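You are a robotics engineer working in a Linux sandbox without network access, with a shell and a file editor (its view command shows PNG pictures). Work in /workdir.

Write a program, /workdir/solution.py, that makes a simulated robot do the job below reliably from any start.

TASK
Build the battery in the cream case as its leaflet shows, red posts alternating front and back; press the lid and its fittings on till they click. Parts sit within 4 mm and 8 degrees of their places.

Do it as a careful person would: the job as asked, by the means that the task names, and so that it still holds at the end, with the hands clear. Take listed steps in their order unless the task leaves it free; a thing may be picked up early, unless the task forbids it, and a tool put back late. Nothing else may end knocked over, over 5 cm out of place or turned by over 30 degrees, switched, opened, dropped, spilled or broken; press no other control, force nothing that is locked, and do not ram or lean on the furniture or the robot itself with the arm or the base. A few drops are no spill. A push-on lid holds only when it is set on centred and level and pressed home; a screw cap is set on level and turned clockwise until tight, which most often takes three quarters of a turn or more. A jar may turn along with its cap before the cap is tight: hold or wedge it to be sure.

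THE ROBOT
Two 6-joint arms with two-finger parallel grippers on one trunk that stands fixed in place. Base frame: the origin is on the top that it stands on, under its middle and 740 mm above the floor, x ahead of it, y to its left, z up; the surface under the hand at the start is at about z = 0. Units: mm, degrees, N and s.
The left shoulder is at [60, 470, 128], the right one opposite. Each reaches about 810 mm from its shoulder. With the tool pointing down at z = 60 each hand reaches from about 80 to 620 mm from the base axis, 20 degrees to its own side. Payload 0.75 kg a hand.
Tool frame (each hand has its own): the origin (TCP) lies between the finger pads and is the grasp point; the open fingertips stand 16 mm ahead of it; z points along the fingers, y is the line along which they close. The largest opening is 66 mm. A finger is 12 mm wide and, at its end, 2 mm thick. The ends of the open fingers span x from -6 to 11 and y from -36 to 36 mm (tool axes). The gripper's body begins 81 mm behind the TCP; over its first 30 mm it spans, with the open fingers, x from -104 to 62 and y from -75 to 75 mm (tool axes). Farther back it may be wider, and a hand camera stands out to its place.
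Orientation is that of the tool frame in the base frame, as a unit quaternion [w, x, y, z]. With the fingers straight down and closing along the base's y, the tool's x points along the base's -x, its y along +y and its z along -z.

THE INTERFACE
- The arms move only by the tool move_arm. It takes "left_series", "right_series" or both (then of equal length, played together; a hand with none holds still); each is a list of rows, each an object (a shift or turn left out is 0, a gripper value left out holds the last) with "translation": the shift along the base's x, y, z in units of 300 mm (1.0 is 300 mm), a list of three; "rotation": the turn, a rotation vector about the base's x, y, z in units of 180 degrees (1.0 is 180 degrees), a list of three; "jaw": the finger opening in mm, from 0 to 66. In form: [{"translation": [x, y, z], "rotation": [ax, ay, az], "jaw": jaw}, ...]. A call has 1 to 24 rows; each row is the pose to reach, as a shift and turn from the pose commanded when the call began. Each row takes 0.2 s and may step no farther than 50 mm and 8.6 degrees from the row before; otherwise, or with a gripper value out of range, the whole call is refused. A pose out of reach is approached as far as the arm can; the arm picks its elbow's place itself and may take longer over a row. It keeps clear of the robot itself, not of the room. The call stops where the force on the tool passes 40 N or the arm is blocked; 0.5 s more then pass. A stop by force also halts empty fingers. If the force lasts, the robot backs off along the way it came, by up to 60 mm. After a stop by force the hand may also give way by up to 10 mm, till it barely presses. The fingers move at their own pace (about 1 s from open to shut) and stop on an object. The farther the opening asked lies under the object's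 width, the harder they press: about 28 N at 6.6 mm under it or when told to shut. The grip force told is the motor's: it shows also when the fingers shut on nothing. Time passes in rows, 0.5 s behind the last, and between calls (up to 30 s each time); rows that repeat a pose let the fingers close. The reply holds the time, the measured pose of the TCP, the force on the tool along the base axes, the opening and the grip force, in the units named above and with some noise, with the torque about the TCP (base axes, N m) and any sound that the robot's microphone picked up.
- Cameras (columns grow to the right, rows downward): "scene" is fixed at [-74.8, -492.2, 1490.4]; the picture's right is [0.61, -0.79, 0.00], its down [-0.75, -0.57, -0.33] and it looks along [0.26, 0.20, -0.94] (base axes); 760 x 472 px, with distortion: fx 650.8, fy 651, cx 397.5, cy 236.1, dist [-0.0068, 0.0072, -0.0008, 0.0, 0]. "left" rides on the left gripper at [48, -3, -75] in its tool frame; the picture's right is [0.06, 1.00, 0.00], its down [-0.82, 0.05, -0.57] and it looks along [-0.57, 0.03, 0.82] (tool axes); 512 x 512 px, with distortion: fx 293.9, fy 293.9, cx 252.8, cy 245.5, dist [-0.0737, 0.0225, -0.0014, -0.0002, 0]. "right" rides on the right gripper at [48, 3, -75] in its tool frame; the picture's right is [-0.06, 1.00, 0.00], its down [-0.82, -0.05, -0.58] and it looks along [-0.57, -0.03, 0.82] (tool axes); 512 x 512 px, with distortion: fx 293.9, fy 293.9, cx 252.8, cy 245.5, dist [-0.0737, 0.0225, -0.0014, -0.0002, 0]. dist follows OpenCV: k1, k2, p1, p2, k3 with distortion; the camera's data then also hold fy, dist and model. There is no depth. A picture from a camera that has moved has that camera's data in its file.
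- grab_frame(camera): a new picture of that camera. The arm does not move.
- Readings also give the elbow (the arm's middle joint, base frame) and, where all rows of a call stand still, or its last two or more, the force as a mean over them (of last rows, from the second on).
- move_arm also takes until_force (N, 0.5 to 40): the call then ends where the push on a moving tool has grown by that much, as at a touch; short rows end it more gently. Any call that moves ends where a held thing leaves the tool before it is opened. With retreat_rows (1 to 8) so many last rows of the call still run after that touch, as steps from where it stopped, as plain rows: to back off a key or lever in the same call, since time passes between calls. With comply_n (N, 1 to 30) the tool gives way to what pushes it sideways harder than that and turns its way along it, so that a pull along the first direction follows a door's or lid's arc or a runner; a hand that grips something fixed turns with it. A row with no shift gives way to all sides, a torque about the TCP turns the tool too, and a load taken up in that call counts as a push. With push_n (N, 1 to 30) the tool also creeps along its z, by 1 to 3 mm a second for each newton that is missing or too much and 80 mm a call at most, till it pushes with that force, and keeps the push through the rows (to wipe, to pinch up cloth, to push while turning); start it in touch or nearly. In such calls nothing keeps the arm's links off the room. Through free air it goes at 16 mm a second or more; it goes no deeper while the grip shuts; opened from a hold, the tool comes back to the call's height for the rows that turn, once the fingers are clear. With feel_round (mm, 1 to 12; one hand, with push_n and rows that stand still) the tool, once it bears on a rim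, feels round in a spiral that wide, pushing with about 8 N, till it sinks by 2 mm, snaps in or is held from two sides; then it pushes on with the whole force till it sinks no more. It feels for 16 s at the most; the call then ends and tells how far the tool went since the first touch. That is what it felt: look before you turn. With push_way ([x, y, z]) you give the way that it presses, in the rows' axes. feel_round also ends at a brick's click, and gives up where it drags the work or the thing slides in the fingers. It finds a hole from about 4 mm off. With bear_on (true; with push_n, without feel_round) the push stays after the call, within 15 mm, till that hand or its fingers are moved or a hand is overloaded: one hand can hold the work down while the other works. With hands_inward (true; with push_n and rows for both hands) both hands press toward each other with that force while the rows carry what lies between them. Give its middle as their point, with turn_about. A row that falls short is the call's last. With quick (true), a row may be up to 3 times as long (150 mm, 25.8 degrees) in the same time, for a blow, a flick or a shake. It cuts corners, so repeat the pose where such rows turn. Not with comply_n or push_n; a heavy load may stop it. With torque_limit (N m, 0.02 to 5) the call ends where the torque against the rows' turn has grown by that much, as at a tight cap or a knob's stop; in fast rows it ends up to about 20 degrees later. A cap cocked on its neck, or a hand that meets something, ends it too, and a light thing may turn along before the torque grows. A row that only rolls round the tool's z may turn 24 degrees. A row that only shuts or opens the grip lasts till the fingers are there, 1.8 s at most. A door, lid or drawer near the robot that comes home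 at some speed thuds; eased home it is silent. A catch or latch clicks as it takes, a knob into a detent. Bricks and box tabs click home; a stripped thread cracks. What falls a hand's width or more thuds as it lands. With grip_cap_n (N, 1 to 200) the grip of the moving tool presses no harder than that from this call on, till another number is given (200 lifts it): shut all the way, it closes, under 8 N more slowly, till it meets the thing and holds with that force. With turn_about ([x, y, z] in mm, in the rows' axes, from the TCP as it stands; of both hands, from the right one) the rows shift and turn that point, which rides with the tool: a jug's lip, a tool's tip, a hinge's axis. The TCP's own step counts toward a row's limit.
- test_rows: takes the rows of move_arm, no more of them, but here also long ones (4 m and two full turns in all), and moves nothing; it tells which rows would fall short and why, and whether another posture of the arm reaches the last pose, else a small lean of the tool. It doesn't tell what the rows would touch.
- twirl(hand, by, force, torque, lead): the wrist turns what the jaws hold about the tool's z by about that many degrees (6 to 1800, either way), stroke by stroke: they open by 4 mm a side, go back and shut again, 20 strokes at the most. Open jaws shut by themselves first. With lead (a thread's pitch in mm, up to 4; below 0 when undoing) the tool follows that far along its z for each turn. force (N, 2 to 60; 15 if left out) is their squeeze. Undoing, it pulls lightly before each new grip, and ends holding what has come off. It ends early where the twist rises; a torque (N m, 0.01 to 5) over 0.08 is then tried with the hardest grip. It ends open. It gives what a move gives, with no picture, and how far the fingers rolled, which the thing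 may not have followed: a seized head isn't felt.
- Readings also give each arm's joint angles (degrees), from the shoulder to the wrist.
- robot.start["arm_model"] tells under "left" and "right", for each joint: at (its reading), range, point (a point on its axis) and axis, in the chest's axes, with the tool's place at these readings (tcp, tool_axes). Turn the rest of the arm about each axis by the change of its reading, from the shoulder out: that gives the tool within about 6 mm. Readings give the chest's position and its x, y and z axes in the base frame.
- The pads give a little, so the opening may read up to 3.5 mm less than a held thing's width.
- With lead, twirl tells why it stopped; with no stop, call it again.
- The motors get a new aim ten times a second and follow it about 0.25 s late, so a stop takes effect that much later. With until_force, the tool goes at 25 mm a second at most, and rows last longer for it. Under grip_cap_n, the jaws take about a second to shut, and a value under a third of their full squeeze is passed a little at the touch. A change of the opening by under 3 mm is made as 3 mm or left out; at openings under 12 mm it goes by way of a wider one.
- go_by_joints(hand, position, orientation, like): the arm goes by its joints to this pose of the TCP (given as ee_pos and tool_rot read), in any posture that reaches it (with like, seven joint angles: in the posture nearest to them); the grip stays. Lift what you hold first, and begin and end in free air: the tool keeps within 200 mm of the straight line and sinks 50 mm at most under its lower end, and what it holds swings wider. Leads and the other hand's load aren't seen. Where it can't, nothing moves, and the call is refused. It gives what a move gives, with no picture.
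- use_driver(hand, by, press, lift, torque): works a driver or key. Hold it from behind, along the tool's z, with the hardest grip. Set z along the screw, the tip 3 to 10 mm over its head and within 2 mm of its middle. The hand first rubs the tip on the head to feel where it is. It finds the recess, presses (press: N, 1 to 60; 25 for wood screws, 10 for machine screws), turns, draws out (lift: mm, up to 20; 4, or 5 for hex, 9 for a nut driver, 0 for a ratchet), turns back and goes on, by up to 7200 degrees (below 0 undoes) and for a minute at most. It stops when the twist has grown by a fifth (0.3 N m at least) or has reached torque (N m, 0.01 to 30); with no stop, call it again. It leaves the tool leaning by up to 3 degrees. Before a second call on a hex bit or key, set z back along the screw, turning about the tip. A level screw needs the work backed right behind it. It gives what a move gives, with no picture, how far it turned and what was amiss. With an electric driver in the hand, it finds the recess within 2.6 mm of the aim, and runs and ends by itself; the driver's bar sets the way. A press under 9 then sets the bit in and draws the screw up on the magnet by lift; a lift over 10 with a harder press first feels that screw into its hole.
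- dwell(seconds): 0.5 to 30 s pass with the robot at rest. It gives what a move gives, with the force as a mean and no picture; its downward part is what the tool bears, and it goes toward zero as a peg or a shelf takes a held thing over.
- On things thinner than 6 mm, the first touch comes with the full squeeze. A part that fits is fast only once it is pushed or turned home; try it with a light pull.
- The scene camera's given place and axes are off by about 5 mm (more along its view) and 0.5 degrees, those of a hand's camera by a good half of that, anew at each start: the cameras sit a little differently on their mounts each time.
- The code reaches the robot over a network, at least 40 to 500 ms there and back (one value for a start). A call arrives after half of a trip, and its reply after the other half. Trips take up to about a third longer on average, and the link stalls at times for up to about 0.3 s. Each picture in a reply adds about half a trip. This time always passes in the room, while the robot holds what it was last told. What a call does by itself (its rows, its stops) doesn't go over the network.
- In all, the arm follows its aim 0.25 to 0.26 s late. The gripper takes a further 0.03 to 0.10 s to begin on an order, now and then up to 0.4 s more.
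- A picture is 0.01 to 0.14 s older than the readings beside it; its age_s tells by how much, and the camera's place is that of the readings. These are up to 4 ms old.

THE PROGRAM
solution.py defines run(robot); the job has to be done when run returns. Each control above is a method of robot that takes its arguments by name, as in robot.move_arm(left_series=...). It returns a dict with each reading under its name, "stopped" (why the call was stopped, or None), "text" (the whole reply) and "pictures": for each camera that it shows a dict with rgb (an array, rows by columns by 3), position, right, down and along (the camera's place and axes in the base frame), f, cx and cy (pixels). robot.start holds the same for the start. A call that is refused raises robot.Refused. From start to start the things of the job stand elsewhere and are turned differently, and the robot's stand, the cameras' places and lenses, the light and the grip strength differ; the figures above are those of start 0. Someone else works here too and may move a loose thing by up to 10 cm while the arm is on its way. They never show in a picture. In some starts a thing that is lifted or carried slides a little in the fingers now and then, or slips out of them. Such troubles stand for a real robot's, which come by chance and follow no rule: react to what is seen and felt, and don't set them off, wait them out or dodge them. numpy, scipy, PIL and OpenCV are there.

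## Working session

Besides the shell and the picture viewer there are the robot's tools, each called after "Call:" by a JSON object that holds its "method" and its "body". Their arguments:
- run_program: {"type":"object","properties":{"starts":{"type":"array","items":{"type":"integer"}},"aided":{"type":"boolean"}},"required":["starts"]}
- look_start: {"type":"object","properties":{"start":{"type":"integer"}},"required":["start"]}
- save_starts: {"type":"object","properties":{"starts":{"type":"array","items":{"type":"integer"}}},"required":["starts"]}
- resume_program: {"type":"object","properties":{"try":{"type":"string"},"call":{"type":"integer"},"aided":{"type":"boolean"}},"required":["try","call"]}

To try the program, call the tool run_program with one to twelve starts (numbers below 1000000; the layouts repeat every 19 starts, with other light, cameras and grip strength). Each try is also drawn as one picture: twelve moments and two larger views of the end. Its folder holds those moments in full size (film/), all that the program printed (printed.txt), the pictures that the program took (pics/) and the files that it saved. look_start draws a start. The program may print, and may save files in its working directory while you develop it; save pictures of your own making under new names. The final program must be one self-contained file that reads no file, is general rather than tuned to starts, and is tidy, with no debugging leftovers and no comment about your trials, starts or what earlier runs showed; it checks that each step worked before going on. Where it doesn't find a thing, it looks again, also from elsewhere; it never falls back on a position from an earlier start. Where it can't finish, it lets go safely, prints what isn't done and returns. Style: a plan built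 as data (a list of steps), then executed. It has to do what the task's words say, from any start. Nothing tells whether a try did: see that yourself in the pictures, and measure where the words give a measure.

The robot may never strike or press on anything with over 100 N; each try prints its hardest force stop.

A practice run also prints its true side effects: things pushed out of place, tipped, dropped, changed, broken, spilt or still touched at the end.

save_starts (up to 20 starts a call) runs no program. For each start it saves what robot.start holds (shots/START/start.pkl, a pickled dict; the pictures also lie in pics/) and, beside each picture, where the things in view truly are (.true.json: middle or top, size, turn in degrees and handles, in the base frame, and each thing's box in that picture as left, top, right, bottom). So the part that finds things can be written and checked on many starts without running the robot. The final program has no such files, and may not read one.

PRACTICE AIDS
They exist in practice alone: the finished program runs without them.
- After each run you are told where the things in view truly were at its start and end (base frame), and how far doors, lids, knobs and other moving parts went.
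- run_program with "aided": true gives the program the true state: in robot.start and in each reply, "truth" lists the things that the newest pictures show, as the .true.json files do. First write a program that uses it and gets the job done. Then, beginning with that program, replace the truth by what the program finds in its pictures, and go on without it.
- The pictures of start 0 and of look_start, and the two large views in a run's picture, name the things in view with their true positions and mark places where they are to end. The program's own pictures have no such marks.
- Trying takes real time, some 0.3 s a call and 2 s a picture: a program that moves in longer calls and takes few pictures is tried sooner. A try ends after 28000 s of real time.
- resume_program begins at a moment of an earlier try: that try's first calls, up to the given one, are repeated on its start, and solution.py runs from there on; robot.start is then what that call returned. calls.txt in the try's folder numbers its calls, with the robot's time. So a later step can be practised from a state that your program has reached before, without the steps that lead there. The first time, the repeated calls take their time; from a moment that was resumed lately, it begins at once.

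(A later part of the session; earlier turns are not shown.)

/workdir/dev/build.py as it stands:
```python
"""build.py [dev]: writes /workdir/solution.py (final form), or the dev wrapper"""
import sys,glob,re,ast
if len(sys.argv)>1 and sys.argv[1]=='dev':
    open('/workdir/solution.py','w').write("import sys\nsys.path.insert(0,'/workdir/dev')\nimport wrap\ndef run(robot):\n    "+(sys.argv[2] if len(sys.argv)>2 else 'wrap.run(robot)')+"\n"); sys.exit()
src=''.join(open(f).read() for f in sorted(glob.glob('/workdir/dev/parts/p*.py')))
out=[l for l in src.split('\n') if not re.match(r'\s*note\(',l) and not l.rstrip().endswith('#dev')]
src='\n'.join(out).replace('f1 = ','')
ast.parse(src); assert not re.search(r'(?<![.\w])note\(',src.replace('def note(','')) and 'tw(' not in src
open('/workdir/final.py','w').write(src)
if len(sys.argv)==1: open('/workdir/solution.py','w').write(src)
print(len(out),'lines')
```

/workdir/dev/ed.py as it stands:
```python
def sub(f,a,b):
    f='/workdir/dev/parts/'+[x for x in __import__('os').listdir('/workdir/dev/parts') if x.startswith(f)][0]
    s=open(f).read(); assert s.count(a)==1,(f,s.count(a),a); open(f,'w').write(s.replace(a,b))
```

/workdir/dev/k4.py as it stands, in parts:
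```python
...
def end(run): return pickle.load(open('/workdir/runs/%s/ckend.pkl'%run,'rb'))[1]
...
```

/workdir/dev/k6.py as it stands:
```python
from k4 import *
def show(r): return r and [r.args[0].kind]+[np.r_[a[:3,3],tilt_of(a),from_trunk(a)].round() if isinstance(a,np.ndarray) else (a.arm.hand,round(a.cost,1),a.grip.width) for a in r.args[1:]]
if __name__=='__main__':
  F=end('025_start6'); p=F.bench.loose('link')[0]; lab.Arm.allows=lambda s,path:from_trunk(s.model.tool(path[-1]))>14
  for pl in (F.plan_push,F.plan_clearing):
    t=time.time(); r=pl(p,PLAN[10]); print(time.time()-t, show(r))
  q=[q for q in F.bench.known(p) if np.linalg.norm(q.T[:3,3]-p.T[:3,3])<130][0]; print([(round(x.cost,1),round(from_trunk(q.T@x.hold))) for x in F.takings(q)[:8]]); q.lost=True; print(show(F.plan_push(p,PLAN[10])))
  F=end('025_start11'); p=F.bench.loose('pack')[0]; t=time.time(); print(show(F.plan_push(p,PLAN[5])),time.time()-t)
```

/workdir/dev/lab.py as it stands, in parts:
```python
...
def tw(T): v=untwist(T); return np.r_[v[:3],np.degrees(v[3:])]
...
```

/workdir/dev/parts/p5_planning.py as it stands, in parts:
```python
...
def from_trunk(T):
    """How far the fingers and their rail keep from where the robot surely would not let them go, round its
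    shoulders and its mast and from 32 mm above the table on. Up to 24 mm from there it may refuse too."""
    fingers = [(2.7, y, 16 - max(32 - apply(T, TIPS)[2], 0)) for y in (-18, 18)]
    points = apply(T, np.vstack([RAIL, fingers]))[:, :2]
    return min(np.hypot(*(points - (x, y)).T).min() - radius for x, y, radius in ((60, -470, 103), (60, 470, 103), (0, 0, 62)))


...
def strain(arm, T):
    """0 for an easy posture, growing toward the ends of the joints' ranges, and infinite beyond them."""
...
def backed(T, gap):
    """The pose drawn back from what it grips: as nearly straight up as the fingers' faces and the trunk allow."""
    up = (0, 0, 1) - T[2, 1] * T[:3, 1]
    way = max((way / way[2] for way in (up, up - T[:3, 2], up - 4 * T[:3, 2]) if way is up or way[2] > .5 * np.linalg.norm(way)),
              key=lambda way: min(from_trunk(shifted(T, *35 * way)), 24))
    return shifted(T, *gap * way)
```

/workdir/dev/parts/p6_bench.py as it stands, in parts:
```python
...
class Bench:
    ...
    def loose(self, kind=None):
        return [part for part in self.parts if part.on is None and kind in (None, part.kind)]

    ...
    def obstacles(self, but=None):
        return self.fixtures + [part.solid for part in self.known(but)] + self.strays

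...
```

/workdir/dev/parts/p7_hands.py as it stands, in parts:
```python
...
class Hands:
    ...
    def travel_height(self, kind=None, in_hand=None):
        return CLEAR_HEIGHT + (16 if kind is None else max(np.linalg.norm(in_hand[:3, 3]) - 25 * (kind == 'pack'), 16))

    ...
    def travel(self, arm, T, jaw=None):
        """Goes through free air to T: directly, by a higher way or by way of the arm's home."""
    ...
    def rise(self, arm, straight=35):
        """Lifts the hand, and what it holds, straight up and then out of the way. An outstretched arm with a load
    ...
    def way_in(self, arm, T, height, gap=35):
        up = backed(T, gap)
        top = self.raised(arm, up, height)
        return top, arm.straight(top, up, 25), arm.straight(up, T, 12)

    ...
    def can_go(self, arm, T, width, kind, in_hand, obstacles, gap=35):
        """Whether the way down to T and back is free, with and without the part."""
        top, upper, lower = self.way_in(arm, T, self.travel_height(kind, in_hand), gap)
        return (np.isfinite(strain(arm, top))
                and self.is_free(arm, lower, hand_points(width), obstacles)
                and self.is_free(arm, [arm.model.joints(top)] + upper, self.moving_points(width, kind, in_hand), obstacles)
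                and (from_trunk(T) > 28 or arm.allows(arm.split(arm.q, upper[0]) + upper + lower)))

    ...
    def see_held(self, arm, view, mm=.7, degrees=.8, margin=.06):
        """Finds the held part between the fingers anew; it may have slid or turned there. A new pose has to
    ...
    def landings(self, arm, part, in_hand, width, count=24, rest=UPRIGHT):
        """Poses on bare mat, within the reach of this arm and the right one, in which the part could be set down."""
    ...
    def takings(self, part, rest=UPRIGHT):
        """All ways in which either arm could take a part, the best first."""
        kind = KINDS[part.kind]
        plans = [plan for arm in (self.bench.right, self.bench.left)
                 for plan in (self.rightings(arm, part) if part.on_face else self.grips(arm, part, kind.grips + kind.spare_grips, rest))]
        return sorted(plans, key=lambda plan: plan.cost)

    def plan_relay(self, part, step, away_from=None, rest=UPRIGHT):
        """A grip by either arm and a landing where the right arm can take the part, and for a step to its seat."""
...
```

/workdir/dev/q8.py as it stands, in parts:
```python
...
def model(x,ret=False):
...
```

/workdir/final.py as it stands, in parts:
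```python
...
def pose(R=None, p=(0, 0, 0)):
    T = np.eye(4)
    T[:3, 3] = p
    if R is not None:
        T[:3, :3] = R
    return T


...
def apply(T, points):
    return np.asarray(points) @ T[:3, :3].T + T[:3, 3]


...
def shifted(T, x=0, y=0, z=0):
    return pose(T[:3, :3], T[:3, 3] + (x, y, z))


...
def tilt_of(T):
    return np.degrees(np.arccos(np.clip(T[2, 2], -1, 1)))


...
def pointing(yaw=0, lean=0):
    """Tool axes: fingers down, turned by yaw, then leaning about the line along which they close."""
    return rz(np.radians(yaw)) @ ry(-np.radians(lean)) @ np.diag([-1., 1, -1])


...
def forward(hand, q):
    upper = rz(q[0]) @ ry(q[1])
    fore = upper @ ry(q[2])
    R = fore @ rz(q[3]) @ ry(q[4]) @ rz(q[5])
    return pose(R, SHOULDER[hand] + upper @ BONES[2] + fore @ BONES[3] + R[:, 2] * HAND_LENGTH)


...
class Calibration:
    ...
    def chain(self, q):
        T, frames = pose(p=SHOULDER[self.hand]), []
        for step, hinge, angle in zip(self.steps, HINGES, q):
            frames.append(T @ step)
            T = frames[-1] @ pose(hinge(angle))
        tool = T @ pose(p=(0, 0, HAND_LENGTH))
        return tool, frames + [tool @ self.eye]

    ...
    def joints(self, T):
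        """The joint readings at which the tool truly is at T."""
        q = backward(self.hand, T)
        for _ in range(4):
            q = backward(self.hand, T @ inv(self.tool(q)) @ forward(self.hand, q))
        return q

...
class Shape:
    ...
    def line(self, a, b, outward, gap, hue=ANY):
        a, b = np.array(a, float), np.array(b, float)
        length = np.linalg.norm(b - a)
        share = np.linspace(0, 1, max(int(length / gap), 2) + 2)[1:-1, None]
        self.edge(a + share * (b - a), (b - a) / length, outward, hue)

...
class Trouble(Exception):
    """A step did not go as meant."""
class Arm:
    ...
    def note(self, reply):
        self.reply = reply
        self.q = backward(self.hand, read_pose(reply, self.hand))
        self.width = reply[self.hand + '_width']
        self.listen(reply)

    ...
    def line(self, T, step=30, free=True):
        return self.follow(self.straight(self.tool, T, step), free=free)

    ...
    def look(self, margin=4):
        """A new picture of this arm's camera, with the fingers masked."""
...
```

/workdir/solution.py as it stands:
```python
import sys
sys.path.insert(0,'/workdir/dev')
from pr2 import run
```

```bash
cd /workdir/dev; cat > e104.py <<'E'
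import re,glob
f=glob.glob('parts/p7*')[0]; s=open(f).read()
a=s.index('    def set_down(self, landing):'); b=s.index('        if not all(arm.line(backed(landing')
s=s[:a]+'''    def free_landing(self, wanted):
        """The wanted landing or, where the hand has no room there as the part is now held, another; at the worst,
        one where the part is let go as it hangs."""
        arm, part, kind, width = self.plan.arm, self.held, KINDS[self.held.kind], self.plan.grip.opening
        hanging = pose(pointing() @ self.in_hand[:3, :3])
        rests = kind.falls[0] if wanted and tilt_of(wanted[0]) > 45 else UPRIGHT, shifted(hanging, z=-apply(hanging, kind.points)[:, 2].min())
        others = (T for rest in rests for _, T in self.landings(arm, part, shifted(self.in_hand, z=3), width + 2, rest=rest)[:20])
        for landing in itertools.chain(wanted, others):
            T = shifted(landing @ inv(self.in_hand), z=5)
            if np.isfinite(strain(arm, T)) and self.can_go(arm, T, width, part.kind, self.in_hand, self.bench.obstacles(part)):
                note('  landing', not wanted or landing is not wanted[0], tw(landing))
                return landing
        raise Trouble('there is no room to set the %s down' % part.kind)

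    def set_down(self, *wanted):
        arm, part, landing = self.plan.arm, self.held, self.free_landing(wanted)
        for _ in range(3):
            self.travel(arm, self.way_in(arm, landing @ inv(self.in_hand), self.travel_height(part.kind, self.in_hand))[0])
            self.see_held(arm, arm.look(2))
            before, landing = landing, self.free_landing([landing])
            if landing is before:
                break
'''+s[b:]
a=s.index('        arm, width = self.plan.arm, self.plan.grip.opening + 2\n        self.rise(arm)')
s=s[:a]+'''        self.rise(self.plan.arm)
        self.set_down(*[self.origin] * bool(tilt_of(self.origin) < 3))
'''
s=s.replace('def landings(self, arm, part, in_hand, width, count=24, rest=UPRIGHT):','def landings(self, arm, part, in_hand, width, rest):').replace('len(chosen) < count and','len(chosen) < 24 and').replace(', rest=rest)[:',', rest)[:')
open(f,'w').write(s)
E
python3 e104.py; cat > q11.py <<'E'
from k4 import *
from k6 import show
def allows(s,path):
    for q in path:
        T=forward(s.hand,q)
        if from_trunk(T)<11: return False
    return True
lab.Arm.allows=allows
F=end('037_start42'); p=F.bench.loose('pillar')[0]; print(tw(p.T))
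G=F.takings(p); print(len(G),[(round(g.cost,1),round(from_trunk(p.T@g.hold)),round(tilt_of(g.hold))) for g in G[:12]])
t=time.time(); r=F.plan_relay(p,PLAN[12]); print(show(r),time.time()-t)
if r:
    pl=r.args[1]; T=p.T@pl.hold; print(apply(T,PADS),tilt_of(T),[(round(from_trunk(forward('right',pl.arm.model.joints(backed(T,g))))),backed(T,g)[:3,3].round().tolist()) for g in (0,10,20,35)])
    F.held,F.plan,F.in_hand=p,pl,inv(pl.hold)
    for ih in (0,25,-25,80):
        F.in_hand=pose(ry(np.radians(ih)),PADS)@pose(p=-PADS)@inv(pl.hold); t=time.time(); print(ih,tw(F.free_landing([r.args[2]])),tw(F.free_landing(())),time.time()-t)
E
timeout 300 python3 q11.py | sed 's/np.float64//g'
```

```text
[ 116.81 -364.82   -0.25   -0.39    0.01   -0.  ]
31 [((2.3), 19, 150), ((2.3), 19, 150), ((2.3), 17, 150), ((2.5), 25, 150), ((2.6), 16, 150), ((3.6), 11, 150), ((3.6), 10, 150), ((3.8), 10, 150), ((3.8), 9, 150), ((4.0), 19, 140), ((5.3), 11, 140), ((5.3), 10, 140)]
['pillar', ('right', (2.3), 15), array([ 344., -312.,    0.,    0.,  176.])] 9.901294231414795
[ 116.87 -364.52   28.95] 149.6558590757259 [(17, [121.0, -358.0, 37.0]), (16, [122.0, -355.0, 47.0]), (19, [123.0, -353.0, 57.0]), (23, [125.0, -349.0, 72.0])]
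0 [ 344. -312.    0.    0.    0.    0.] [ 152. -136.    0.    0.    0.  150.] 0.7932660579681396
25 [ 344. -312.    0.    0.    0.    0.] [  72. -120.    0.   -0.   -0.  -90.] 0.812448263168335
-25 [  72.   -120.      6.25   47.63  -27.5     0.  ] [  72.   -120.      6.25   47.63  -27.5     0.  ] 2.9278030395507812
80 [ 344. -312.    0.    0.    0.    0.] [  72. -120.    0.    0.    0.  -30.] 0.7234153747558594
```

```bash
cd /workdir/dev; python3 - <<'E'
from ed import sub
sub('p9','while len(troubles) < 7 and','while len(troubles) < 10 and')
E
python3 build.py keep; python3 build.py dev; rm -rf ../runs/02[2-9]_*/rgb* ../runs/03[1-5]_*/rgb*; du -sh ../runs
```

```text
2276 lines
15G	../runs
```

Call:
{"method": "run_program", "body": {"starts": [42,61,80,63,43,45,47,48,50,52,54,56], "aided": true}}

```text
start 42: the program ran to its end; ended at 322 s after 196 calls; force stops 0; side effects: nb pack5 is still touched; picture: runs/039_start42/film.png
truly, at the start (base frame, mm): empty battery case middle [241.0, -109.0, 46.0], turned 93.0 degrees; plate pack middle [240.0, 232.0, 52.0], turned -95.0 degrees; plate pack middle [180.0, 176.0, 56.0], turned 114.0 degrees; plate pack middle [464.0, 109.0, 52.0], turned -5.0 degrees; plate pack middle [509.0, 209.0, 52.0], turned 59.0 degrees; plate pack middle [154.0, 29.0, 52.0], turned -44.0 degrees; plate pack middle [371.0, 60.0, 60.0], turned -90.0 degrees; cell link middle [125.0, -64.0, 5.0], turned 79.0 degrees; cell link middle [393.0, -543.0, 5.0], turned 119.0 degrees; cell link middle [333.0, -497.0, 5.0], turned -27.0 degrees; cell link middle [64.0, -345.0, 5.0], turned 42.0 degrees; terminal pillar middle [185.0, -369.0, 20.0], turned -127.0 degrees; terminal pillar middle [116.0, -360.0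, 20.0], turned 177.0 degrees; blue battery lid middle [393.0, -108.0, 20.0], turned -63.0 degrees; yellow vent strip middle [318.0, -258.0, 10.0], turned 175.0 degrees; yellow vent strip middle [402.0, -349.0, 10.0], turned 52.0 degrees
truly, at the end (base frame, mm): empty battery case middle [241.0, -109.0, 46.0], turned 93.0 degrees; plate pack middle [240.0, 232.0, 52.0], turned -95.0 degrees; plate pack middle [180.0, 176.0, 56.0], turned 114.0 degrees; plate pack middle [464.0, 109.0, 52.0], turned -5.0 degrees; plate pack middle [509.0, 209.0, 52.0], turned 59.0 degrees; plate pack middle [244.0, -179.0, 57.0], turned 93.0 degrees; plate pack middle [163.0, 27.0, 52.0], turned 31.0 degrees; cell link middle [125.0, -64.0, 5.0], turned 79.0 degrees; cell link middle [393.0, -543.0, 5.0], turned 119.0 degrees; cell link middle [333.0, -497.0, 5.0], turned -27.0 degrees; cell link middle [64.0, -345.0, 5.0], turned 42.0 degrees; terminal pillar middle [185.0, -369.0, 20.0], turned -127.0 degrees; terminal pillar middle [116.0, -360.0, 20.0], turned 177.0 degrees; blue battery lid middle [393.0, -108.0, 20.0], turned -63.0 degrees; yellow vent strip middle [318.0, -258.0, 10.0], turned 175.0 degrees; yellow vent strip middle [402.0, -349.0, 10.0], turned 52.0 degrees
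           ~~^^^^^^^^^^^^^^^^^^
  File "/workdir/dev/parts/p9_job.py", line 242, in carry_out
    return self.fit(step)
           ~~~~~~~~^^^^^^
  File "/workdir/dev/parts/p9_job.py", line 192, in fit
    self.fetch(step)
    ~~~~~~~~~~^^^^^^
  File "/workdir/dev/parts/p9_job.py", line 70, in fetch
    remedy()
    ~~~~~~^^
  File "/workdir/dev/parts/p7_hands.py", line 452, in relay
    self.set_down(landing)
    ~~~~~~~~~~~~~^^^^^^^^^
  File "/workdir/dev/parts/p7_hands.py", line 446, in set_down
    self.release(arm, width)
                      ^^^^^
NameError: name 'width' is not defined

start 61: the program ran to its end; ended at 366 s after 197 calls; force stops 0; side effects: nb pack5 is still touched; picture: runs/039_start61/film.png
truly, at the start (base frame, mm): empty battery case middle [241.0, -109.0, 46.0], turned 93.0 degrees; plate pack middle [240.0, 232.0, 52.0], turned -95.0 degrees; plate pack middle [180.0, 176.0, 56.0], turned 114.0 degrees; plate pack middle [464.0, 109.0, 52.0], turned -5.0 degrees; plate pack middle [509.0, 209.0, 52.0], turned 59.0 degrees; plate pack middle [154.0, 29.0, 52.0], turned -44.0 degrees; plate pack middle [371.0, 60.0, 60.0], turned -90.0 degrees; cell link middle [125.0, -64.0, 5.0], turned 79.0 degrees; cell link middle [87.0, -160.0, 5.0], turned 63.0 degrees; cell link middle [393.0, -543.0, 5.0], turned 119.0 degrees; cell link middle [333.0, -497.0, 5.0], turned -27.0 degrees; cell link middle [64.0, -345.0, 5.0], turned 42.0 degrees; terminal pillar middle [185.0, -369.0, 20.0], turned -127.0 degrees; terminal pillar middle [116.0, -360.0, 20.0], turned 177.0 degrees; blue battery lid middle [393.0, -108.0, 20.0], turned -63.0 degrees; yellow vent strip middle [318.0, -258.0, 10.0], turned 175.0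 degrees
truly, at the end (base frame, mm): empty battery case middle [242.0, -108.0, 46.0], turned 93.0 degrees; plate pack middle [240.0, 232.0, 52.0], turned -95.0 degrees; plate pack middle [180.0, 176.0, 56.0], turned 114.0 degrees; plate pack middle [464.0, 109.0, 52.0], turned -5.0 degrees; plate pack middle [509.0, 209.0, 52.0], turned 59.0 degrees; plate pack middle [246.0, -178.0, 57.0], turned 93.0 degrees; plate pack middle [160.0, 28.0, 52.0], turned 31.0 degrees; cell link middle [125.0, -64.0, 5.0], turned 79.0 degrees; cell link middle [87.0, -160.0, 5.0], turned 63.0 degrees; cell link middle [393.0, -543.0, 5.0], turned 119.0 degrees; cell link middle [333.0, -497.0, 5.0], turned -27.0 degrees; cell link middle [64.0, -345.0, 5.0], turned 42.0 degrees; terminal pillar middle [185.0, -369.0, 20.0], turned -127.0 degrees; terminal pillar middle [116.0, -360.0, 20.0], turned 177.0 degrees; blue battery lid middle [393.0, -108.0, 20.0], turned -63.0 degrees; yellow vent strip middle [318.0, -258.0, 10.0], turned 175.0 degrees
           ~~^^^^^^^^^^^^^^^^^^
  File "/workdir/dev/parts/p9_job.py", line 242, in carry_out
    return self.fit(step)
           ~~~~~~~~^^^^^^
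  File "/workdir/dev/parts/p9_job.py", line 192, in fit
    self.fetch(step)
    ~~~~~~~~~~^^^^^^
  File "/workdir/dev/parts/p9_job.py", line 70, in fetch
    remedy()
    ~~~~~~^^
  File "/workdir/dev/parts/p7_hands.py", line 452, in relay
    self.set_down(landing)
    ~~~~~~~~~~~~~^^^^^^^^^
  File "/workdir/dev/parts/p7_hands.py", line 446, in set_down
    self.release(arm, width)
                      ^^^^^
NameError: name 'width' is not defined

start 80: the program ran to its end; ended at 337 s after 185 calls; force stops 0; side effects: nb pack5 is still touched; picture: runs/039_start80/film.png
truly, at the start (base frame, mm): empty battery case middle [241.0, -109.0, 46.0], turned 93.0 degrees; plate pack middle [240.0, 232.0, 52.0], turned -95.0 degrees; plate pack middle [180.0, 176.0, 56.0], turned 114.0 degrees; plate pack middle [464.0, 109.0, 52.0], turned -5.0 degrees; plate pack middle [509.0, 209.0, 52.0], turned 59.0 degrees; plate pack middle [154.0, 29.0, 52.0], turned -44.0 degrees; plate pack middle [371.0, 60.0, 60.0], turned -90.0 degrees; cell link middle [125.0, -64.0, 5.0], turned 79.0 degrees; cell link middle [87.0, -160.0, 5.0], turned 63.0 degrees; cell link middle [393.0, -543.0, 5.0], turned 119.0 degrees; cell link middle [333.0, -497.0, 5.0], turned -27.0 degrees; cell link middle [64.0, -345.0, 5.0], turned 42.0 degrees; terminal pillar middle [185.0, -369.0, 20.0], turned -127.0 degrees; terminal pillar middle [116.0, -360.0, 20.0], turned 177.0 degrees; blue battery lid middle [393.0, -108.0, 20.0], turned -63.0 degrees; yellow vent strip middle [318.0, -258.0, 10.0], turned 175.0 degrees
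truly, at the end (base frame, mm): empty battery case middle [242.0, -109.0, 46.0], turned 93.0 degrees; plate pack middle [240.0, 232.0, 52.0], turned -95.0 degrees; plate pack middle [180.0, 176.0, 56.0], turned 114.0 degrees; plate pack middle [464.0, 109.0, 52.0], turned -5.0 degrees; plate pack middle [509.0, 209.0, 52.0], turned 59.0 degrees; plate pack middle [245.0, -178.0, 57.0], turned 93.0 degrees; plate pack middle [161.0, 29.0, 52.0], turned 31.0 degrees; cell link middle [125.0, -64.0, 5.0], turned 79.0 degrees; cell link middle [87.0, -160.0, 5.0], turned 63.0 degrees; cell link middle [393.0, -543.0, 5.0], turned 119.0 degrees; cell link middle [333.0, -497.0, 5.0], turned -27.0 degrees; cell link middle [64.0, -345.0, 5.0], turned 42.0 degrees; terminal pillar middle [185.0, -369.0, 20.0], turned -127.0 degrees; terminal pillar middle [116.0, -360.0, 20.0], turned 177.0 degrees; blue battery lid middle [393.0, -108.0, 20.0], turned -63.0 degrees; yellow vent strip middle [318.0, -258.0, 10.0], turned 175.0 degrees
           ~~^^^^^^^^^^^^^^^^^^
  File "/workdir/dev/parts/p9_job.py", line 242, in carry_out
    return self.fit(step)
           ~~~~~~~~^^^^^^
  File "/workdir/dev/parts/p9_job.py", line 192, in fit
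    self.fetch(step)
    ~~~~~~~~~~^^^^^^
  File "/workdir/dev/parts/p9_job.py", line 70, in fetch
    remedy()
    ~~~~~~^^
  File "/workdir/dev/parts/p7_hands.py", line 452, in relay
    self.set_down(landing)
    ~~~~~~~~~~~~~^^^^^^^^^
  File "/workdir/dev/parts/p7_hands.py", line 446, in set_down
    self.release(arm, width)
                      ^^^^^
NameError: name 'width' is not defined

start 63: the program ran to its end; ended at 366 s after 211 calls; force stops 0; side effects: nb pack1 is still touched; picture: runs/039_start63/film.png
truly, at the start (base frame, mm): empty battery case middle [262.0, -135.0, 46.0], turned -92.0 degrees; plate pack middle [459.0, 145.0, 52.0], turned 10.0 degrees; plate pack middle [167.0, 89.0, 52.0], turned -35.0 degrees; plate pack middle [140.0, -181.0, 52.0], turned -164.0 degrees; plate pack middle [161.0, 242.0, 52.0], turned 59.0 degrees; plate pack middle [480.0, 51.0, 52.0], turned -162.0 degrees; plate pack middle [241.0, 13.0, 52.0], turned 97.0 degrees; cell link middle [385.0, -261.0, 5.0], turned 160.0 degrees; cell link middle [352.0, -324.0, 5.0], turned 16.0 degrees; cell link middle [58.0, -191.0, 5.0], turned -30.0 degrees; cell link middle [206.0, -532.0, 5.0], turned -11.0 degrees; terminal pillar middle [228.0, -285.0, 20.0], turned 47.0 degrees; terminal pillar middle [185.0, -471.0, 20.0], turned -9.0 degrees; blue battery lid middle [460.0, -119.0, 20.0], turned -93.0 degrees; yellow vent strip middle [142.0, -60.0, 10.0], turned -21.0 degrees; yellow vent strip middle [379.0, -465.0, 10.0], turned -100.0 degrees
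truly, at the end (base frame, mm): empty battery case middle [262.0, -133.0, 46.0], turned -92.0 degrees; plate pack middle [459.0, 145.0, 52.0], turned 10.0 degrees; plate pack middle [141.0, 85.0, 52.0], turned -61.0 degrees; plate pack middle [265.0, -64.0, 57.0], turned -93.0 degrees; plate pack middle [161.0, 242.0, 52.0], turned 59.0 degrees; plate pack middle [480.0, 51.0, 52.0], turned -162.0 degrees; plate pack middle [263.0, -120.0, 57.0], turned -92.0 degrees; cell link middle [385.0, -261.0, 5.0], turned 160.0 degrees; cell link middle [352.0, -324.0, 5.0], turned 16.0 degrees; cell link middle [58.0, -191.0, 5.0], turned -30.0 degrees; cell link middle [170.0, 7.0, 5.0], turned -100.0 degrees; cell link middle [206.0, -532.0, 5.0], turned -11.0 degrees; terminal pillar middle [228.0, -285.0, 20.0], turned 47.0 degrees; terminal pillar middle [185.0, -471.0, 20.0], turned -9.0 degrees; blue battery lid middle [460.0, -119.0, 20.0], turned -93.0 degrees; yellow vent strip middle [142.0, -60.0, 10.0], turned -21.0 degrees
           ~~^^^^^^^^^^^^^^^^^^
  File "/workdir/dev/parts/p9_job.py", line 242, in carry_out
    return self.fit(step)
           ~~~~~~~~^^^^^^
  File "/workdir/dev/parts/p9_job.py", line 192, in fit
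    self.fetch(step)
    ~~~~~~~~~~^^^^^^
  File "/workdir/dev/parts/p9_job.py", line 70, in fetch
    remedy()
    ~~~~~~^^
  File "/workdir/dev/parts/p7_hands.py", line 452, in relay
    self.set_down(landing)
    ~~~~~~~~~~~~~^^^^^^^^^
  File "/workdir/dev/parts/p7_hands.py", line 446, in set_down
    self.release(arm, width)
                      ^^^^^
NameError: name 'width' is not defined

start 43: the program ran to its end; ended at 304 s after 227 calls; force stops 0; side effects: nb pack3 is still touched; picture: runs/039_start43/film.png
truly, at the start (base frame, mm): empty battery case middle [211.0, -153.0, 46.0], turned 172.0 degrees; plate pack middle [178.0, 197.0, 56.0], turned 92.0 degrees; plate pack middle [265.0, 122.0, 60.0], turned -90.0 degrees; plate pack middle [481.0, 125.0, 52.0], turned 150.0 degrees; plate pack middle [165.0, 119.0, 52.0], turned -152.0 degrees; plate pack middle [90.0, -47.0, 52.0], turned 4.0 degrees; plate pack middle [283.0, -24.0, 52.0], turned -159.0 degrees; cell link middle [418.0, -360.0, 5.0], turned 108.0 degrees; cell link middle [292.0, -323.0, 5.0], turned -134.0 degrees; cell link middle [121.0, -301.0, 5.0], turned 47.0 degrees; cell link middle [202.0, -302.0, 5.0], turned -174.0 degrees; cell link middle [181.0, -363.0, 5.0], turned 75.0 degrees; terminal pillar middle [362.0, -350.0, 20.0], turned 138.0 degrees; terminal pillar middle [415.0, -275.0, 20.0], turned 83.0 degrees; blue battery lid middle [382.0, -99.0, 20.0], turned -93.0 degrees; yellow vent strip middle [480.0, -258.0, 10.0], turned -89.0 degrees
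truly, at the end (base frame, mm): empty battery case middle [211.0, -153.0, 46.0], turned 172.0 degrees; plate pack middle [178.0, 197.0, 56.0], turned 92.0 degrees; plate pack middle [265.0, 122.0, 60.0], turned -90.0 degrees; plate pack middle [481.0, 125.0, 52.0], turned 150.0 degrees; plate pack middle [192.0, -8.0, 52.0], turned -60.0 degrees; plate pack middle [280.0, -162.0, 57.0], turned 172.0 degrees; plate pack middle [225.0, -154.0, 57.0], turned 172.0 degrees; cell link middle [418.0, -360.0, 5.0], turned 108.0 degrees; cell link middle [292.0, -323.0, 5.0], turned -134.0 degrees; cell link middle [121.0, -301.0, 5.0], turned 47.0 degrees; cell link middle [202.0, -302.0, 5.0], turned -174.0 degrees; terminal pillar middle [362.0, -350.0, 20.0], turned 138.0 degrees; terminal pillar middle [415.0, -275.0, 20.0], turned 83.0 degrees; blue battery lid middle [382.0, -99.0, 20.0], turned -93.0 degrees; yellow vent strip middle [480.0, -258.0, 10.0], turned -89.0 degrees; yellow vent strip middle [257.0, -470.0, 10.0], turned 118.0 degrees
           ~~^^^^^^^^^^^^^^^^^^
  File "/workdir/dev/parts/p9_job.py", line 242, in carry_out
    return self.fit(step)
           ~~~~~~~~^^^^^^
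  File "/workdir/dev/parts/p9_job.py", line 192, in fit
    self.fetch(step)
    ~~~~~~~~~~^^^^^^
  File "/workdir/dev/parts/p9_job.py", line 70, in fetch
    remedy()
    ~~~~~~^^
  File "/workdir/dev/parts/p7_hands.py", line 452, in relay
    self.set_down(landing)
    ~~~~~~~~~~~~~^^^^^^^^^
  File "/workdir/dev/parts/p7_hands.py", line 446, in set_down
    self.release(arm, width)
                      ^^^^^
NameError: name 'width' is not defined

start 45: the program ran to its end; ended at 359 s after 249 calls; force stops 0; side effects: nb pack1 is still touched; picture: runs/039_start45/film.png
truly, at the start (base frame, mm): empty battery case middle [273.0, -110.0, 46.0], turned -90.0 degrees; plate pack middle [140.0, -15.0, 52.0], turned 67.0 degrees; plate pack middle [98.0, 78.0, 52.0], turned -103.0 degrees; plate pack middle [188.0, -236.0, 52.0], turned -109.0 degrees; plate pack middle [458.0, 180.0, 52.0], turned 26.0 degrees; plate pack middle [123.0, 247.0, 52.0], turned 125.0 degrees; plate pack middle [355.0, -111.0, 52.0], turned 175.0 degrees; cell link middle [25.0, -336.0, 5.0], turned 40.0 degrees; cell link middle [133.0, -81.0, 5.0], turned -150.0 degrees; cell link middle [487.0, -331.0, 5.0], turned 123.0 degrees; cell link middle [397.0, -423.0, 5.0], turned 168.0 degrees; cell link middle [345.0, -371.0, 5.0], turned -133.0 degrees; terminal pillar middle [306.0, -438.0, 20.0], turned -120.0 degrees; terminal pillar middle [293.0, -280.0, 20.0], turned -165.0 degrees; blue battery lid middle [447.0, -106.0, 20.0], turned -89.0 degrees; yellow vent strip middle [189.0, -119.0, 10.0], turned 101.0 degrees
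truly, at the end (base frame, mm): empty battery case middle [273.0, -110.0, 46.0], turned -90.0 degrees; plate pack middle [272.0, -97.0, 57.0], turned -90.0 degrees; plate pack middle [136.0, 11.0, 53.0], turned 150.0 degrees; plate pack middle [272.0, -41.0, 57.0], turned -90.0 degrees; plate pack middle [458.0, 180.0, 52.0], turned 26.0 degrees; plate pack middle [123.0, 247.0, 52.0], turned 125.0 degrees; plate pack middle [273.0, -152.0, 57.0], turned -90.0 degrees; cell link middle [25.0, -336.0, 5.0], turned 40.0 degrees; cell link middle [133.0, -81.0, 5.0], turned -150.0 degrees; cell link middle [487.0, -331.0, 5.0], turned 123.0 degrees; cell link middle [397.0, -423.0, 5.0], turned 168.0 degrees; cell link middle [345.0, -371.0, 5.0], turned -133.0 degrees; terminal pillar middle [306.0, -438.0, 20.0], turned -120.0 degrees; terminal pillar middle [293.0, -280.0, 20.0], turned -165.0 degrees; blue battery lid middle [447.0, -106.0, 20.0], turned -89.0 degrees; yellow vent strip middle [189.0, -119.0, 10.0], turned 101.0 degrees
           ~~^^^^^^^^^^^^^^^^^^
  File "/workdir/dev/parts/p9_job.py", line 242, in carry_out
    return self.fit(step)
           ~~~~~~~~^^^^^^
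  File "/workdir/dev/parts/p9_job.py", line 192, in fit
    self.fetch(step)
    ~~~~~~~~~~^^^^^^
  File "/workdir/dev/parts/p9_job.py", line 70, in fetch
    remedy()
    ~~~~~~^^
  File "/workdir/dev/parts/p7_hands.py", line 452, in relay
    self.set_down(landing)
    ~~~~~~~~~~~~~^^^^^^^^^
  File "/workdir/dev/parts/p7_hands.py", line 446, in set_down
    self.release(arm, width)
                      ^^^^^
NameError: name 'width' is not defined

start 47: the program ran to its end; ended at 312 s after 213 calls; force stops 0; side effects: nb pack0 is still touched; picture: runs/039_start47/film.png
truly, at the start (base frame, mm): empty battery case middle [273.0, -110.0, 46.0], turned -90.0 degrees; plate pack middle [106.0, 186.0, 52.0], turned -139.0 degrees; plate pack middle [181.0, 112.0, 56.0], turned 102.0 degrees; plate pack middle [232.0, 242.0, 52.0], turned -80.0 degrees; plate pack middle [396.0, 249.0, 56.0], turned -179.0 degrees; plate pack middle [453.0, 170.0, 52.0], turned -174.0 degrees; plate pack middle [175.0, -56.0, 52.0], turned -47.0 degrees; cell link middle [371.0, -309.0, 5.0], turned -118.0 degrees; cell link middle [259.0, -420.0, 5.0], turned -89.0 degrees; cell link middle [449.0, -393.0, 5.0], turned 8.0 degrees; cell link middle [175.0, -405.0, 5.0], turned 32.0 degrees; cell link middle [231.0, -516.0, 5.0], turned 41.0 degrees; terminal pillar middle [449.0, -327.0, 20.0], turned 87.0 degrees; terminal pillar middle [200.0, -351.0, 20.0], turned 155.0 degrees; blue battery lid middle [411.0, -115.0, 20.0], turned 85.0 degrees; yellow vent strip middle [283.0, -267.0, 10.0], turned -136.0 degrees
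truly, at the end (base frame, mm): empty battery case middle [273.0, -110.0, 46.0], turned -90.0 degrees; plate pack middle [173.0, 2.0, 52.0], turned -59.0 degrees; plate pack middle [272.0, -96.0, 57.0], turned -90.0 degrees; plate pack middle [232.0, 242.0, 52.0], turned -80.0 degrees; plate pack middle [396.0, 249.0, 56.0], turned -179.0 degrees; plate pack middle [453.0, 170.0, 52.0], turned -174.0 degrees; plate pack middle [273.0, -40.0, 57.0], turned -90.0 degrees; cell link middle [371.0, -309.0, 5.0], turned -118.0 degrees; cell link middle [259.0, -420.0, 5.0], turned -89.0 degrees; cell link middle [449.0, -393.0, 5.0], turned 8.0 degrees; cell link middle [175.0, -405.0, 5.0], turned 32.0 degrees; cell link middle [231.0, -516.0, 5.0], turned 41.0 degrees; terminal pillar middle [449.0, -327.0, 20.0], turned 87.0 degrees; terminal pillar middle [200.0, -351.0, 20.0], turned 155.0 degrees; blue battery lid middle [411.0, -115.0, 20.0], turned 85.0 degrees; yellow vent strip middle [283.0, -267.0, 10.0], turned -136.0 degrees
           ~~^^^^^^^^^^^^^^^^^^
  File "/workdir/dev/parts/p9_job.py", line 242, in carry_out
    return self.fit(step)
           ~~~~~~~~^^^^^^
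  File "/workdir/dev/parts/p9_job.py", line 192, in fit
    self.fetch(step)
    ~~~~~~~~~~^^^^^^
  File "/workdir/dev/parts/p9_job.py", line 70, in fetch
    remedy()
    ~~~~~~^^
  File "/workdir/dev/parts/p7_hands.py", line 452, in relay
    self.set_down(landing)
    ~~~~~~~~~~~~~^^^^^^^^^
  File "/workdir/dev/parts/p7_hands.py", line 446, in set_down
    self.release(arm, width)
                      ^^^^^
NameError: name 'width' is not defined

start 48: the program ran to its end; ended at 371 s after 217 calls; force stops 0; side effects: nb pack1 is still touched; picture: runs/039_start48/film.png
truly, at the start (base frame, mm): empty battery case middle [273.0, -110.0, 46.0], turned -90.0 degrees; plate pack middle [164.0, 249.0, 52.0], turned -96.0 degrees; plate pack middle [113.0, 180.0, 52.0], turned -159.0 degrees; plate pack middle [118.0, -257.0, 52.0], turned 111.0 degrees; plate pack middle [423.0, 256.0, 52.0], turned 107.0 degrees; plate pack middle [168.0, -53.0, 52.0], turned -93.0 degrees; plate pack middle [520.0, 169.0, 52.0], turned -108.0 degrees; cell link middle [213.0, -239.0, 5.0], turned -17.0 degrees; cell link middle [336.0, -402.0, 5.0], turned -152.0 degrees; cell link middle [475.0, -392.0, 5.0], turned 168.0 degrees; cell link middle [251.0, -301.0, 5.0], turned -158.0 degrees; cell link middle [351.0, -136.0, 5.0], turned -151.0 degrees; terminal pillar middle [403.0, -384.0, 20.0], turned 82.0 degrees; terminal pillar middle [155.0, -195.0, 20.0], turned -65.0 degrees; blue battery lid middle [439.0, -96.0, 20.0], turned -92.0 degrees; yellow vent strip middle [431.0, -290.0, 10.0], turned 87.0 degrees
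truly, at the end (base frame, mm): empty battery case middle [273.0, -110.0, 46.0], turned -90.0 degrees; plate pack middle [164.0, 249.0, 52.0], turned -96.0 degrees; plate pack middle [167.0, -20.0, 52.0], turned -60.0 degrees; plate pack middle [273.0, -39.0, 57.0], turned -90.0 degrees; plate pack middle [423.0, 256.0, 52.0], turned 107.0 degrees; plate pack middle [272.0, -95.0, 57.0], turned -90.0 degrees; plate pack middle [520.0, 169.0, 52.0], turned -108.0 degrees; cell link middle [213.0, -239.0, 5.0], turned -17.0 degrees; cell link middle [336.0, -402.0, 5.0], turned -152.0 degrees; cell link middle [475.0, -392.0, 5.0], turned 168.0 degrees; cell link middle [251.0, -301.0, 5.0], turned -158.0 degrees; cell link middle [351.0, -136.0, 5.0], turned -151.0 degrees; terminal pillar middle [403.0, -384.0, 20.0], turned 82.0 degrees; terminal pillar middle [155.0, -195.0, 20.0], turned -65.0 degrees; blue battery lid middle [439.0, -96.0, 20.0], turned -92.0 degrees; yellow vent strip middle [431.0, -290.0, 10.0], turned 87.0 degrees
           ~~^^^^^^^^^^^^^^^^^^
  File "/workdir/dev/parts/p9_job.py", line 242, in carry_out
    return self.fit(step)
           ~~~~~~~~^^^^^^
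  File "/workdir/dev/parts/p9_job.py", line 192, in fit
    self.fetch(step)
    ~~~~~~~~~~^^^^^^
  File "/workdir/dev/parts/p9_job.py", line 70, in fetch
    remedy()
    ~~~~~~^^
  File "/workdir/dev/parts/p7_hands.py", line 452, in relay
    self.set_down(landing)
    ~~~~~~~~~~~~~^^^^^^^^^
  File "/workdir/dev/parts/p7_hands.py", line 446, in set_down
    self.release(arm, width)
                      ^^^^^
NameError: name 'width' is not defined

start 50: the program ran to its end; ended at 296 s after 188 calls; force stops 0; side effects: nb pack0 is still touched; picture: runs/039_start50/film.png
truly, at the start (base frame, mm): empty battery case middle [263.0, -86.0, 46.0], turned -87.0 degrees; plate pack middle [130.0, 113.0, 52.0], turned -44.0 degrees; plate pack middle [265.0, 122.0, 60.0], turned -90.0 degrees; plate pack middle [146.0, 230.0, 52.0], turned -101.0 degrees; plate pack middle [482.0, 209.0, 52.0], turned -17.0 degrees; plate pack middle [472.0, 97.0, 52.0], turned 159.0 degrees; plate pack middle [139.0, -34.0, 52.0], turned -8.0 degrees; cell link middle [111.0, -217.0, 5.0], turned -113.0 degrees; cell link middle [243.0, -244.0, 5.0], turned -122.0 degrees; cell link middle [388.0, -340.0, 5.0], turned -61.0 degrees; cell link middle [349.0, -220.0, 5.0], turned -174.0 degrees; cell link middle [251.0, -382.0, 5.0], turned -113.0 degrees; terminal pillar middle [162.0, -241.0, 20.0], turned -125.0 degrees; terminal pillar middle [469.0, -376.0, 20.0], turned 151.0 degrees; blue battery lid middle [444.0, -205.0, 20.0], turned 83.0 degrees; yellow vent strip middle [117.0, -329.0, 10.0], turned 11.0 degrees
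truly, at the end (base frame, mm): empty battery case middle [263.0, -85.0, 46.0], turned -87.0 degrees; plate pack middle [150.0, 9.0, 52.0], turned 60.0 degrees; plate pack middle [265.0, 122.0, 60.0], turned -90.0 degrees; plate pack middle [146.0, 230.0, 52.0], turned -101.0 degrees; plate pack middle [482.0, 209.0, 52.0], turned -17.0 degrees; plate pack middle [472.0, 97.0, 52.0], turned 159.0 degrees; plate pack middle [259.0, -14.0, 57.0], turned -87.0 degrees; cell link middle [111.0, -217.0, 5.0], turned -113.0 degrees; cell link middle [243.0, -244.0, 5.0], turned -122.0 degrees; cell link middle [388.0, -340.0, 5.0], turned -61.0 degrees; cell link middle [349.0, -220.0, 5.0], turned -174.0 degrees; cell link middle [251.0, -382.0, 5.0], turned -113.0 degrees; terminal pillar middle [162.0, -241.0, 20.0], turned -125.0 degrees; terminal pillar middle [469.0, -376.0, 20.0], turned 151.0 degrees; blue battery lid middle [444.0, -205.0, 20.0], turned 83.0 degrees; yellow vent strip middle [117.0, -329.0, 10.0], turned 11.0 degrees
           ~~^^^^^^^^^^^^^^^^^^
  File "/workdir/dev/parts/p9_job.py", line 242, in carry_out
    return self.fit(step)
           ~~~~~~~~^^^^^^
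  File "/workdir/dev/parts/p9_job.py", line 192, in fit
    self.fetch(step)
    ~~~~~~~~~~^^^^^^
  File "/workdir/dev/parts/p9_job.py", line 70, in fetch
    remedy()
    ~~~~~~^^
  File "/workdir/dev/parts/p7_hands.py", line 452, in relay
    self.set_down(landing)
    ~~~~~~~~~~~~~^^^^^^^^^
  File "/workdir/dev/parts/p7_hands.py", line 446, in set_down
    self.release(arm, width)
                      ^^^^^
NameError: name 'width' is not defined

start 52: the program ran to its end; ended at 406 s after 226 calls; force stops 0; side effects: nb pack5 is still touched; picture: runs/039_start52/film.png
truly, at the start (base frame, mm): empty battery case middle [257.0, -99.0, 46.0], turned -93.0 degrees; plate pack middle [282.0, 201.0, 60.0], turned -88.0 degrees; plate pack middle [172.0, 82.0, 52.0], turned 95.0 degrees; plate pack middle [101.0, -72.0, 52.0], turned 121.0 degrees; plate pack middle [159.0, 272.0, 52.0], turned 175.0 degrees; plate pack middle [124.0, 172.0, 52.0], turned 166.0 degrees; plate pack middle [434.0, 11.0, 52.0], turned -86.0 degrees; cell link middle [363.0, -438.0, 5.0], turned -72.0 degrees; cell link middle [439.0, -251.0, 5.0], turned -56.0 degrees; cell link middle [248.0, -454.0, 5.0], turned -48.0 degrees; cell link middle [455.0, -393.0, 5.0], turned -134.0 degrees; cell link middle [370.0, -286.0, 5.0], turned -88.0 degrees; terminal pillar middle [352.0, -104.0, 20.0], turned -125.0 degrees; terminal pillar middle [221.0, -393.0, 20.0], turned -169.0 degrees; blue battery lid middle [433.0, -110.0, 20.0], turned -90.0 degrees; yellow vent strip middle [106.0, -174.0, 10.0], turned 163.0 degrees
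truly, at the end (base frame, mm): empty battery case middle [257.0, -98.0, 46.0], turned -93.0 degrees; plate pack middle [282.0, 201.0, 60.0], turned -88.0 degrees; plate pack middle [258.0, -83.0, 57.0], turned -93.0 degrees; plate pack middle [261.0, -28.0, 57.0], turned -93.0 degrees; plate pack middle [159.0, 272.0, 52.0], turned 175.0 degrees; plate pack middle [124.0, 172.0, 52.0], turned 166.0 degrees; plate pack middle [161.0, -18.0, 52.0], turned -89.0 degrees; cell link middle [363.0, -438.0, 5.0], turned -72.0 degrees; cell link middle [439.0, -251.0, 5.0], turned -56.0 degrees; cell link middle [248.0, -454.0, 5.0], turned -48.0 degrees; cell link middle [455.0, -393.0, 5.0], turned -134.0 degrees; cell link middle [370.0, -286.0, 5.0], turned -88.0 degrees; terminal pillar middle [352.0, -104.0, 20.0], turned -125.0 degrees; terminal pillar middle [221.0, -393.0, 20.0], turned -169.0 degrees; blue battery lid middle [433.0, -110.0, 20.0], turned -90.0 degrees; yellow vent strip middle [106.0, -174.0, 10.0], turned 163.0 degrees
           ~~^^^^^^^^^^^^^^^^^^
  File "/workdir/dev/parts/p9_job.py", line 242, in carry_out
    return self.fit(step)
           ~~~~~~~~^^^^^^
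  File "/workdir/dev/parts/p9_job.py", line 192, in fit
    self.fetch(step)
    ~~~~~~~~~~^^^^^^
  File "/workdir/dev/parts/p9_job.py", line 70, in fetch
    remedy()
    ~~~~~~^^
  File "/workdir/dev/parts/p7_hands.py", line 452, in relay
    self.set_down(landing)
    ~~~~~~~~~~~~~^^^^^^^^^
  File "/workdir/dev/parts/p7_hands.py", line 446, in set_down
    self.release(arm, width)
                      ^^^^^
NameError: name 'width' is not defined

start 54: the program ran to its end; ended at 354 s after 233 calls; force stops 0; side effects: nb pack1 is still touched; picture: runs/039_start54/film.png
truly, at the start (base frame, mm): empty battery case middle [267.0, -149.0, 46.0], turned -88.0 degrees; plate pack middle [202.0, 203.0, 56.0], turned 25.0 degrees; plate pack middle [133.0, 62.0, 56.0], turned 108.0 degrees; plate pack middle [121.0, -183.0, 52.0], turned 126.0 degrees; plate pack middle [46.0, 174.0, 52.0], turned 37.0 degrees; plate pack middle [45.0, -97.0, 52.0], turned -72.0 degrees; plate pack middle [518.0, 114.0, 52.0], turned 106.0 degrees; cell link middle [237.0, -480.0, 5.0], turned -13.0 degrees; cell link middle [538.0, -456.0, 5.0], turned 30.0 degrees; cell link middle [188.0, -346.0, 5.0], turned 15.0 degrees; cell link middle [85.0, -22.0, 5.0], turned -90.0 degrees; cell link middle [272.0, -303.0, 5.0], turned -82.0 degrees; terminal pillar middle [243.0, -542.0, 20.0], turned 115.0 degrees; terminal pillar middle [292.0, -416.0, 20.0], turned -115.0 degrees; blue battery lid middle [395.0, -218.0, 20.0], turned -104.0 degrees; yellow vent strip middle [369.0, -358.0, 10.0], turned -11.0 degrees
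truly, at the end (base frame, mm): empty battery case middle [268.0, -148.0, 46.0], turned -88.0 degrees; plate pack middle [202.0, 203.0, 56.0], turned 25.0 degrees; plate pack middle [148.0, -54.0, 52.0], turned 150.0 degrees; plate pack middle [266.0, -77.0, 57.0], turned -88.0 degrees; plate pack middle [46.0, 174.0, 52.0], turned 37.0 degrees; plate pack middle [268.0, -133.0, 57.0], turned -88.0 degrees; plate pack middle [518.0, 114.0, 52.0], turned 106.0 degrees; cell link middle [237.0, -480.0, 5.0], turned -13.0 degrees; cell link middle [538.0, -456.0, 5.0], turned 30.0 degrees; cell link middle [188.0, -346.0, 5.0], turned 15.0 degrees; cell link middle [85.0, -22.0, 5.0], turned -90.0 degrees; cell link middle [272.0, -303.0, 5.0], turned -82.0 degrees; terminal pillar middle [243.0, -542.0, 20.0], turned 115.0 degrees; terminal pillar middle [292.0, -416.0, 20.0], turned -115.0 degrees; blue battery lid middle [395.0, -218.0, 20.0], turned -104.0 degrees; yellow vent strip middle [369.0, -358.0, 10.0], turned -11.0 degrees
           ~~^^^^^^^^^^^^^^^^^^
  File "/workdir/dev/parts/p9_job.py", line 242, in carry_out
    return self.fit(step)
           ~~~~~~~~^^^^^^
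  File "/workdir/dev/parts/p9_job.py", line 192, in fit
    self.fetch(step)
    ~~~~~~~~~~^^^^^^
  File "/workdir/dev/parts/p9_job.py", line 70, in fetch
    remedy()
    ~~~~~~^^
  File "/workdir/dev/parts/p7_hands.py", line 452, in relay
    self.set_down(landing)
    ~~~~~~~~~~~~~^^^^^^^^^
  File "/workdir/dev/parts/p7_hands.py", line 446, in set_down
    self.release(arm, width)
                      ^^^^^
NameError: name 'width' is not defined

start 56: the program ran to its end; ended at 305 s after 215 calls; force stops 0; side effects: nb pack4 is still touched; picture: runs/039_start56/film.png
truly, at the start (base frame, mm): empty battery case middle [312.0, -118.0, 46.0], turned -94.0 degrees; plate pack middle [124.0, -45.0, 52.0], turned 77.0 degrees; plate pack middle [349.0, 241.0, 52.0], turned -107.0 degrees; plate pack middle [146.0, 73.0, 52.0], turned -100.0 degrees; plate pack middle [451.0, 236.0, 52.0], turned 10.0 degrees; plate pack middle [167.0, 224.0, 52.0], turned 145.0 degrees; plate pack middle [469.0, 125.0, 52.0], turned -26.0 degrees; cell link middle [537.0, -396.0, 5.0], turned 32.0 degrees; cell link middle [42.0, -307.0, 5.0], turned -72.0 degrees; cell link middle [397.0, -415.0, 5.0], turned 22.0 degrees; cell link middle [309.0, -268.0, 5.0], turned 87.0 degrees; cell link middle [138.0, -116.0, 5.0], turned -46.0 degrees; terminal pillar middle [190.0, -265.0, 20.0], turned -156.0 degrees; terminal pillar middle [418.0, -347.0, 20.0], turned -179.0 degrees; blue battery lid middle [422.0, -92.0, 20.0], turned -89.0 degrees; yellow vent strip middle [419.0, -272.0, 10.0], turned 33.0 degrees
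truly, at the end (base frame, mm): empty battery case middle [311.0, -119.0, 46.0], turned -94.0 degrees; plate pack middle [311.0, -105.0, 57.0], turned -94.0 degrees; plate pack middle [349.0, 241.0, 52.0], turned -107.0 degrees; plate pack middle [316.0, -49.0, 57.0], turned -94.0 degrees; plate pack middle [451.0, 236.0, 52.0], turned 10.0 degrees; plate pack middle [147.0, 12.0, 52.0], turned 121.0 degrees; plate pack middle [469.0, 125.0, 52.0], turned -26.0 degrees; cell link middle [537.0, -396.0, 5.0], turned 32.0 degrees; cell link middle [42.0, -307.0, 5.0], turned -72.0 degrees; cell link middle [397.0, -415.0, 5.0], turned 22.0 degrees; cell link middle [309.0, -268.0, 5.0], turned 87.0 degrees; cell link middle [138.0, -116.0, 5.0], turned -46.0 degrees; terminal pillar middle [190.0, -265.0, 20.0], turned -156.0 degrees; terminal pillar middle [418.0, -347.0, 20.0], turned -179.0 degrees; blue battery lid middle [422.0, -92.0, 20.0], turned -89.0 degrees; yellow vent strip middle [419.0, -272.0, 10.0], turned 33.0 degrees
           ~~^^^^^^^^^^^^^^^^^^
  File "/workdir/dev/parts/p9_job.py", line 242, in carry_out
    return self.fit(step)
           ~~~~~~~~^^^^^^
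  File "/workdir/dev/parts/p9_job.py", line 192, in fit
    self.fetch(step)
    ~~~~~~~~~~^^^^^^
  File "/workdir/dev/parts/p9_job.py", line 70, in fetch
    remedy()
    ~~~~~~^^
  File "/workdir/dev/parts/p7_hands.py", line 452, in relay
    self.set_down(landing)
    ~~~~~~~~~~~~~^^^^^^^^^
  File "/workdir/dev/parts/p7_hands.py", line 446, in set_down
    self.release(arm, width)
                      ^^^^^
NameError: name 'width' is not defined
```

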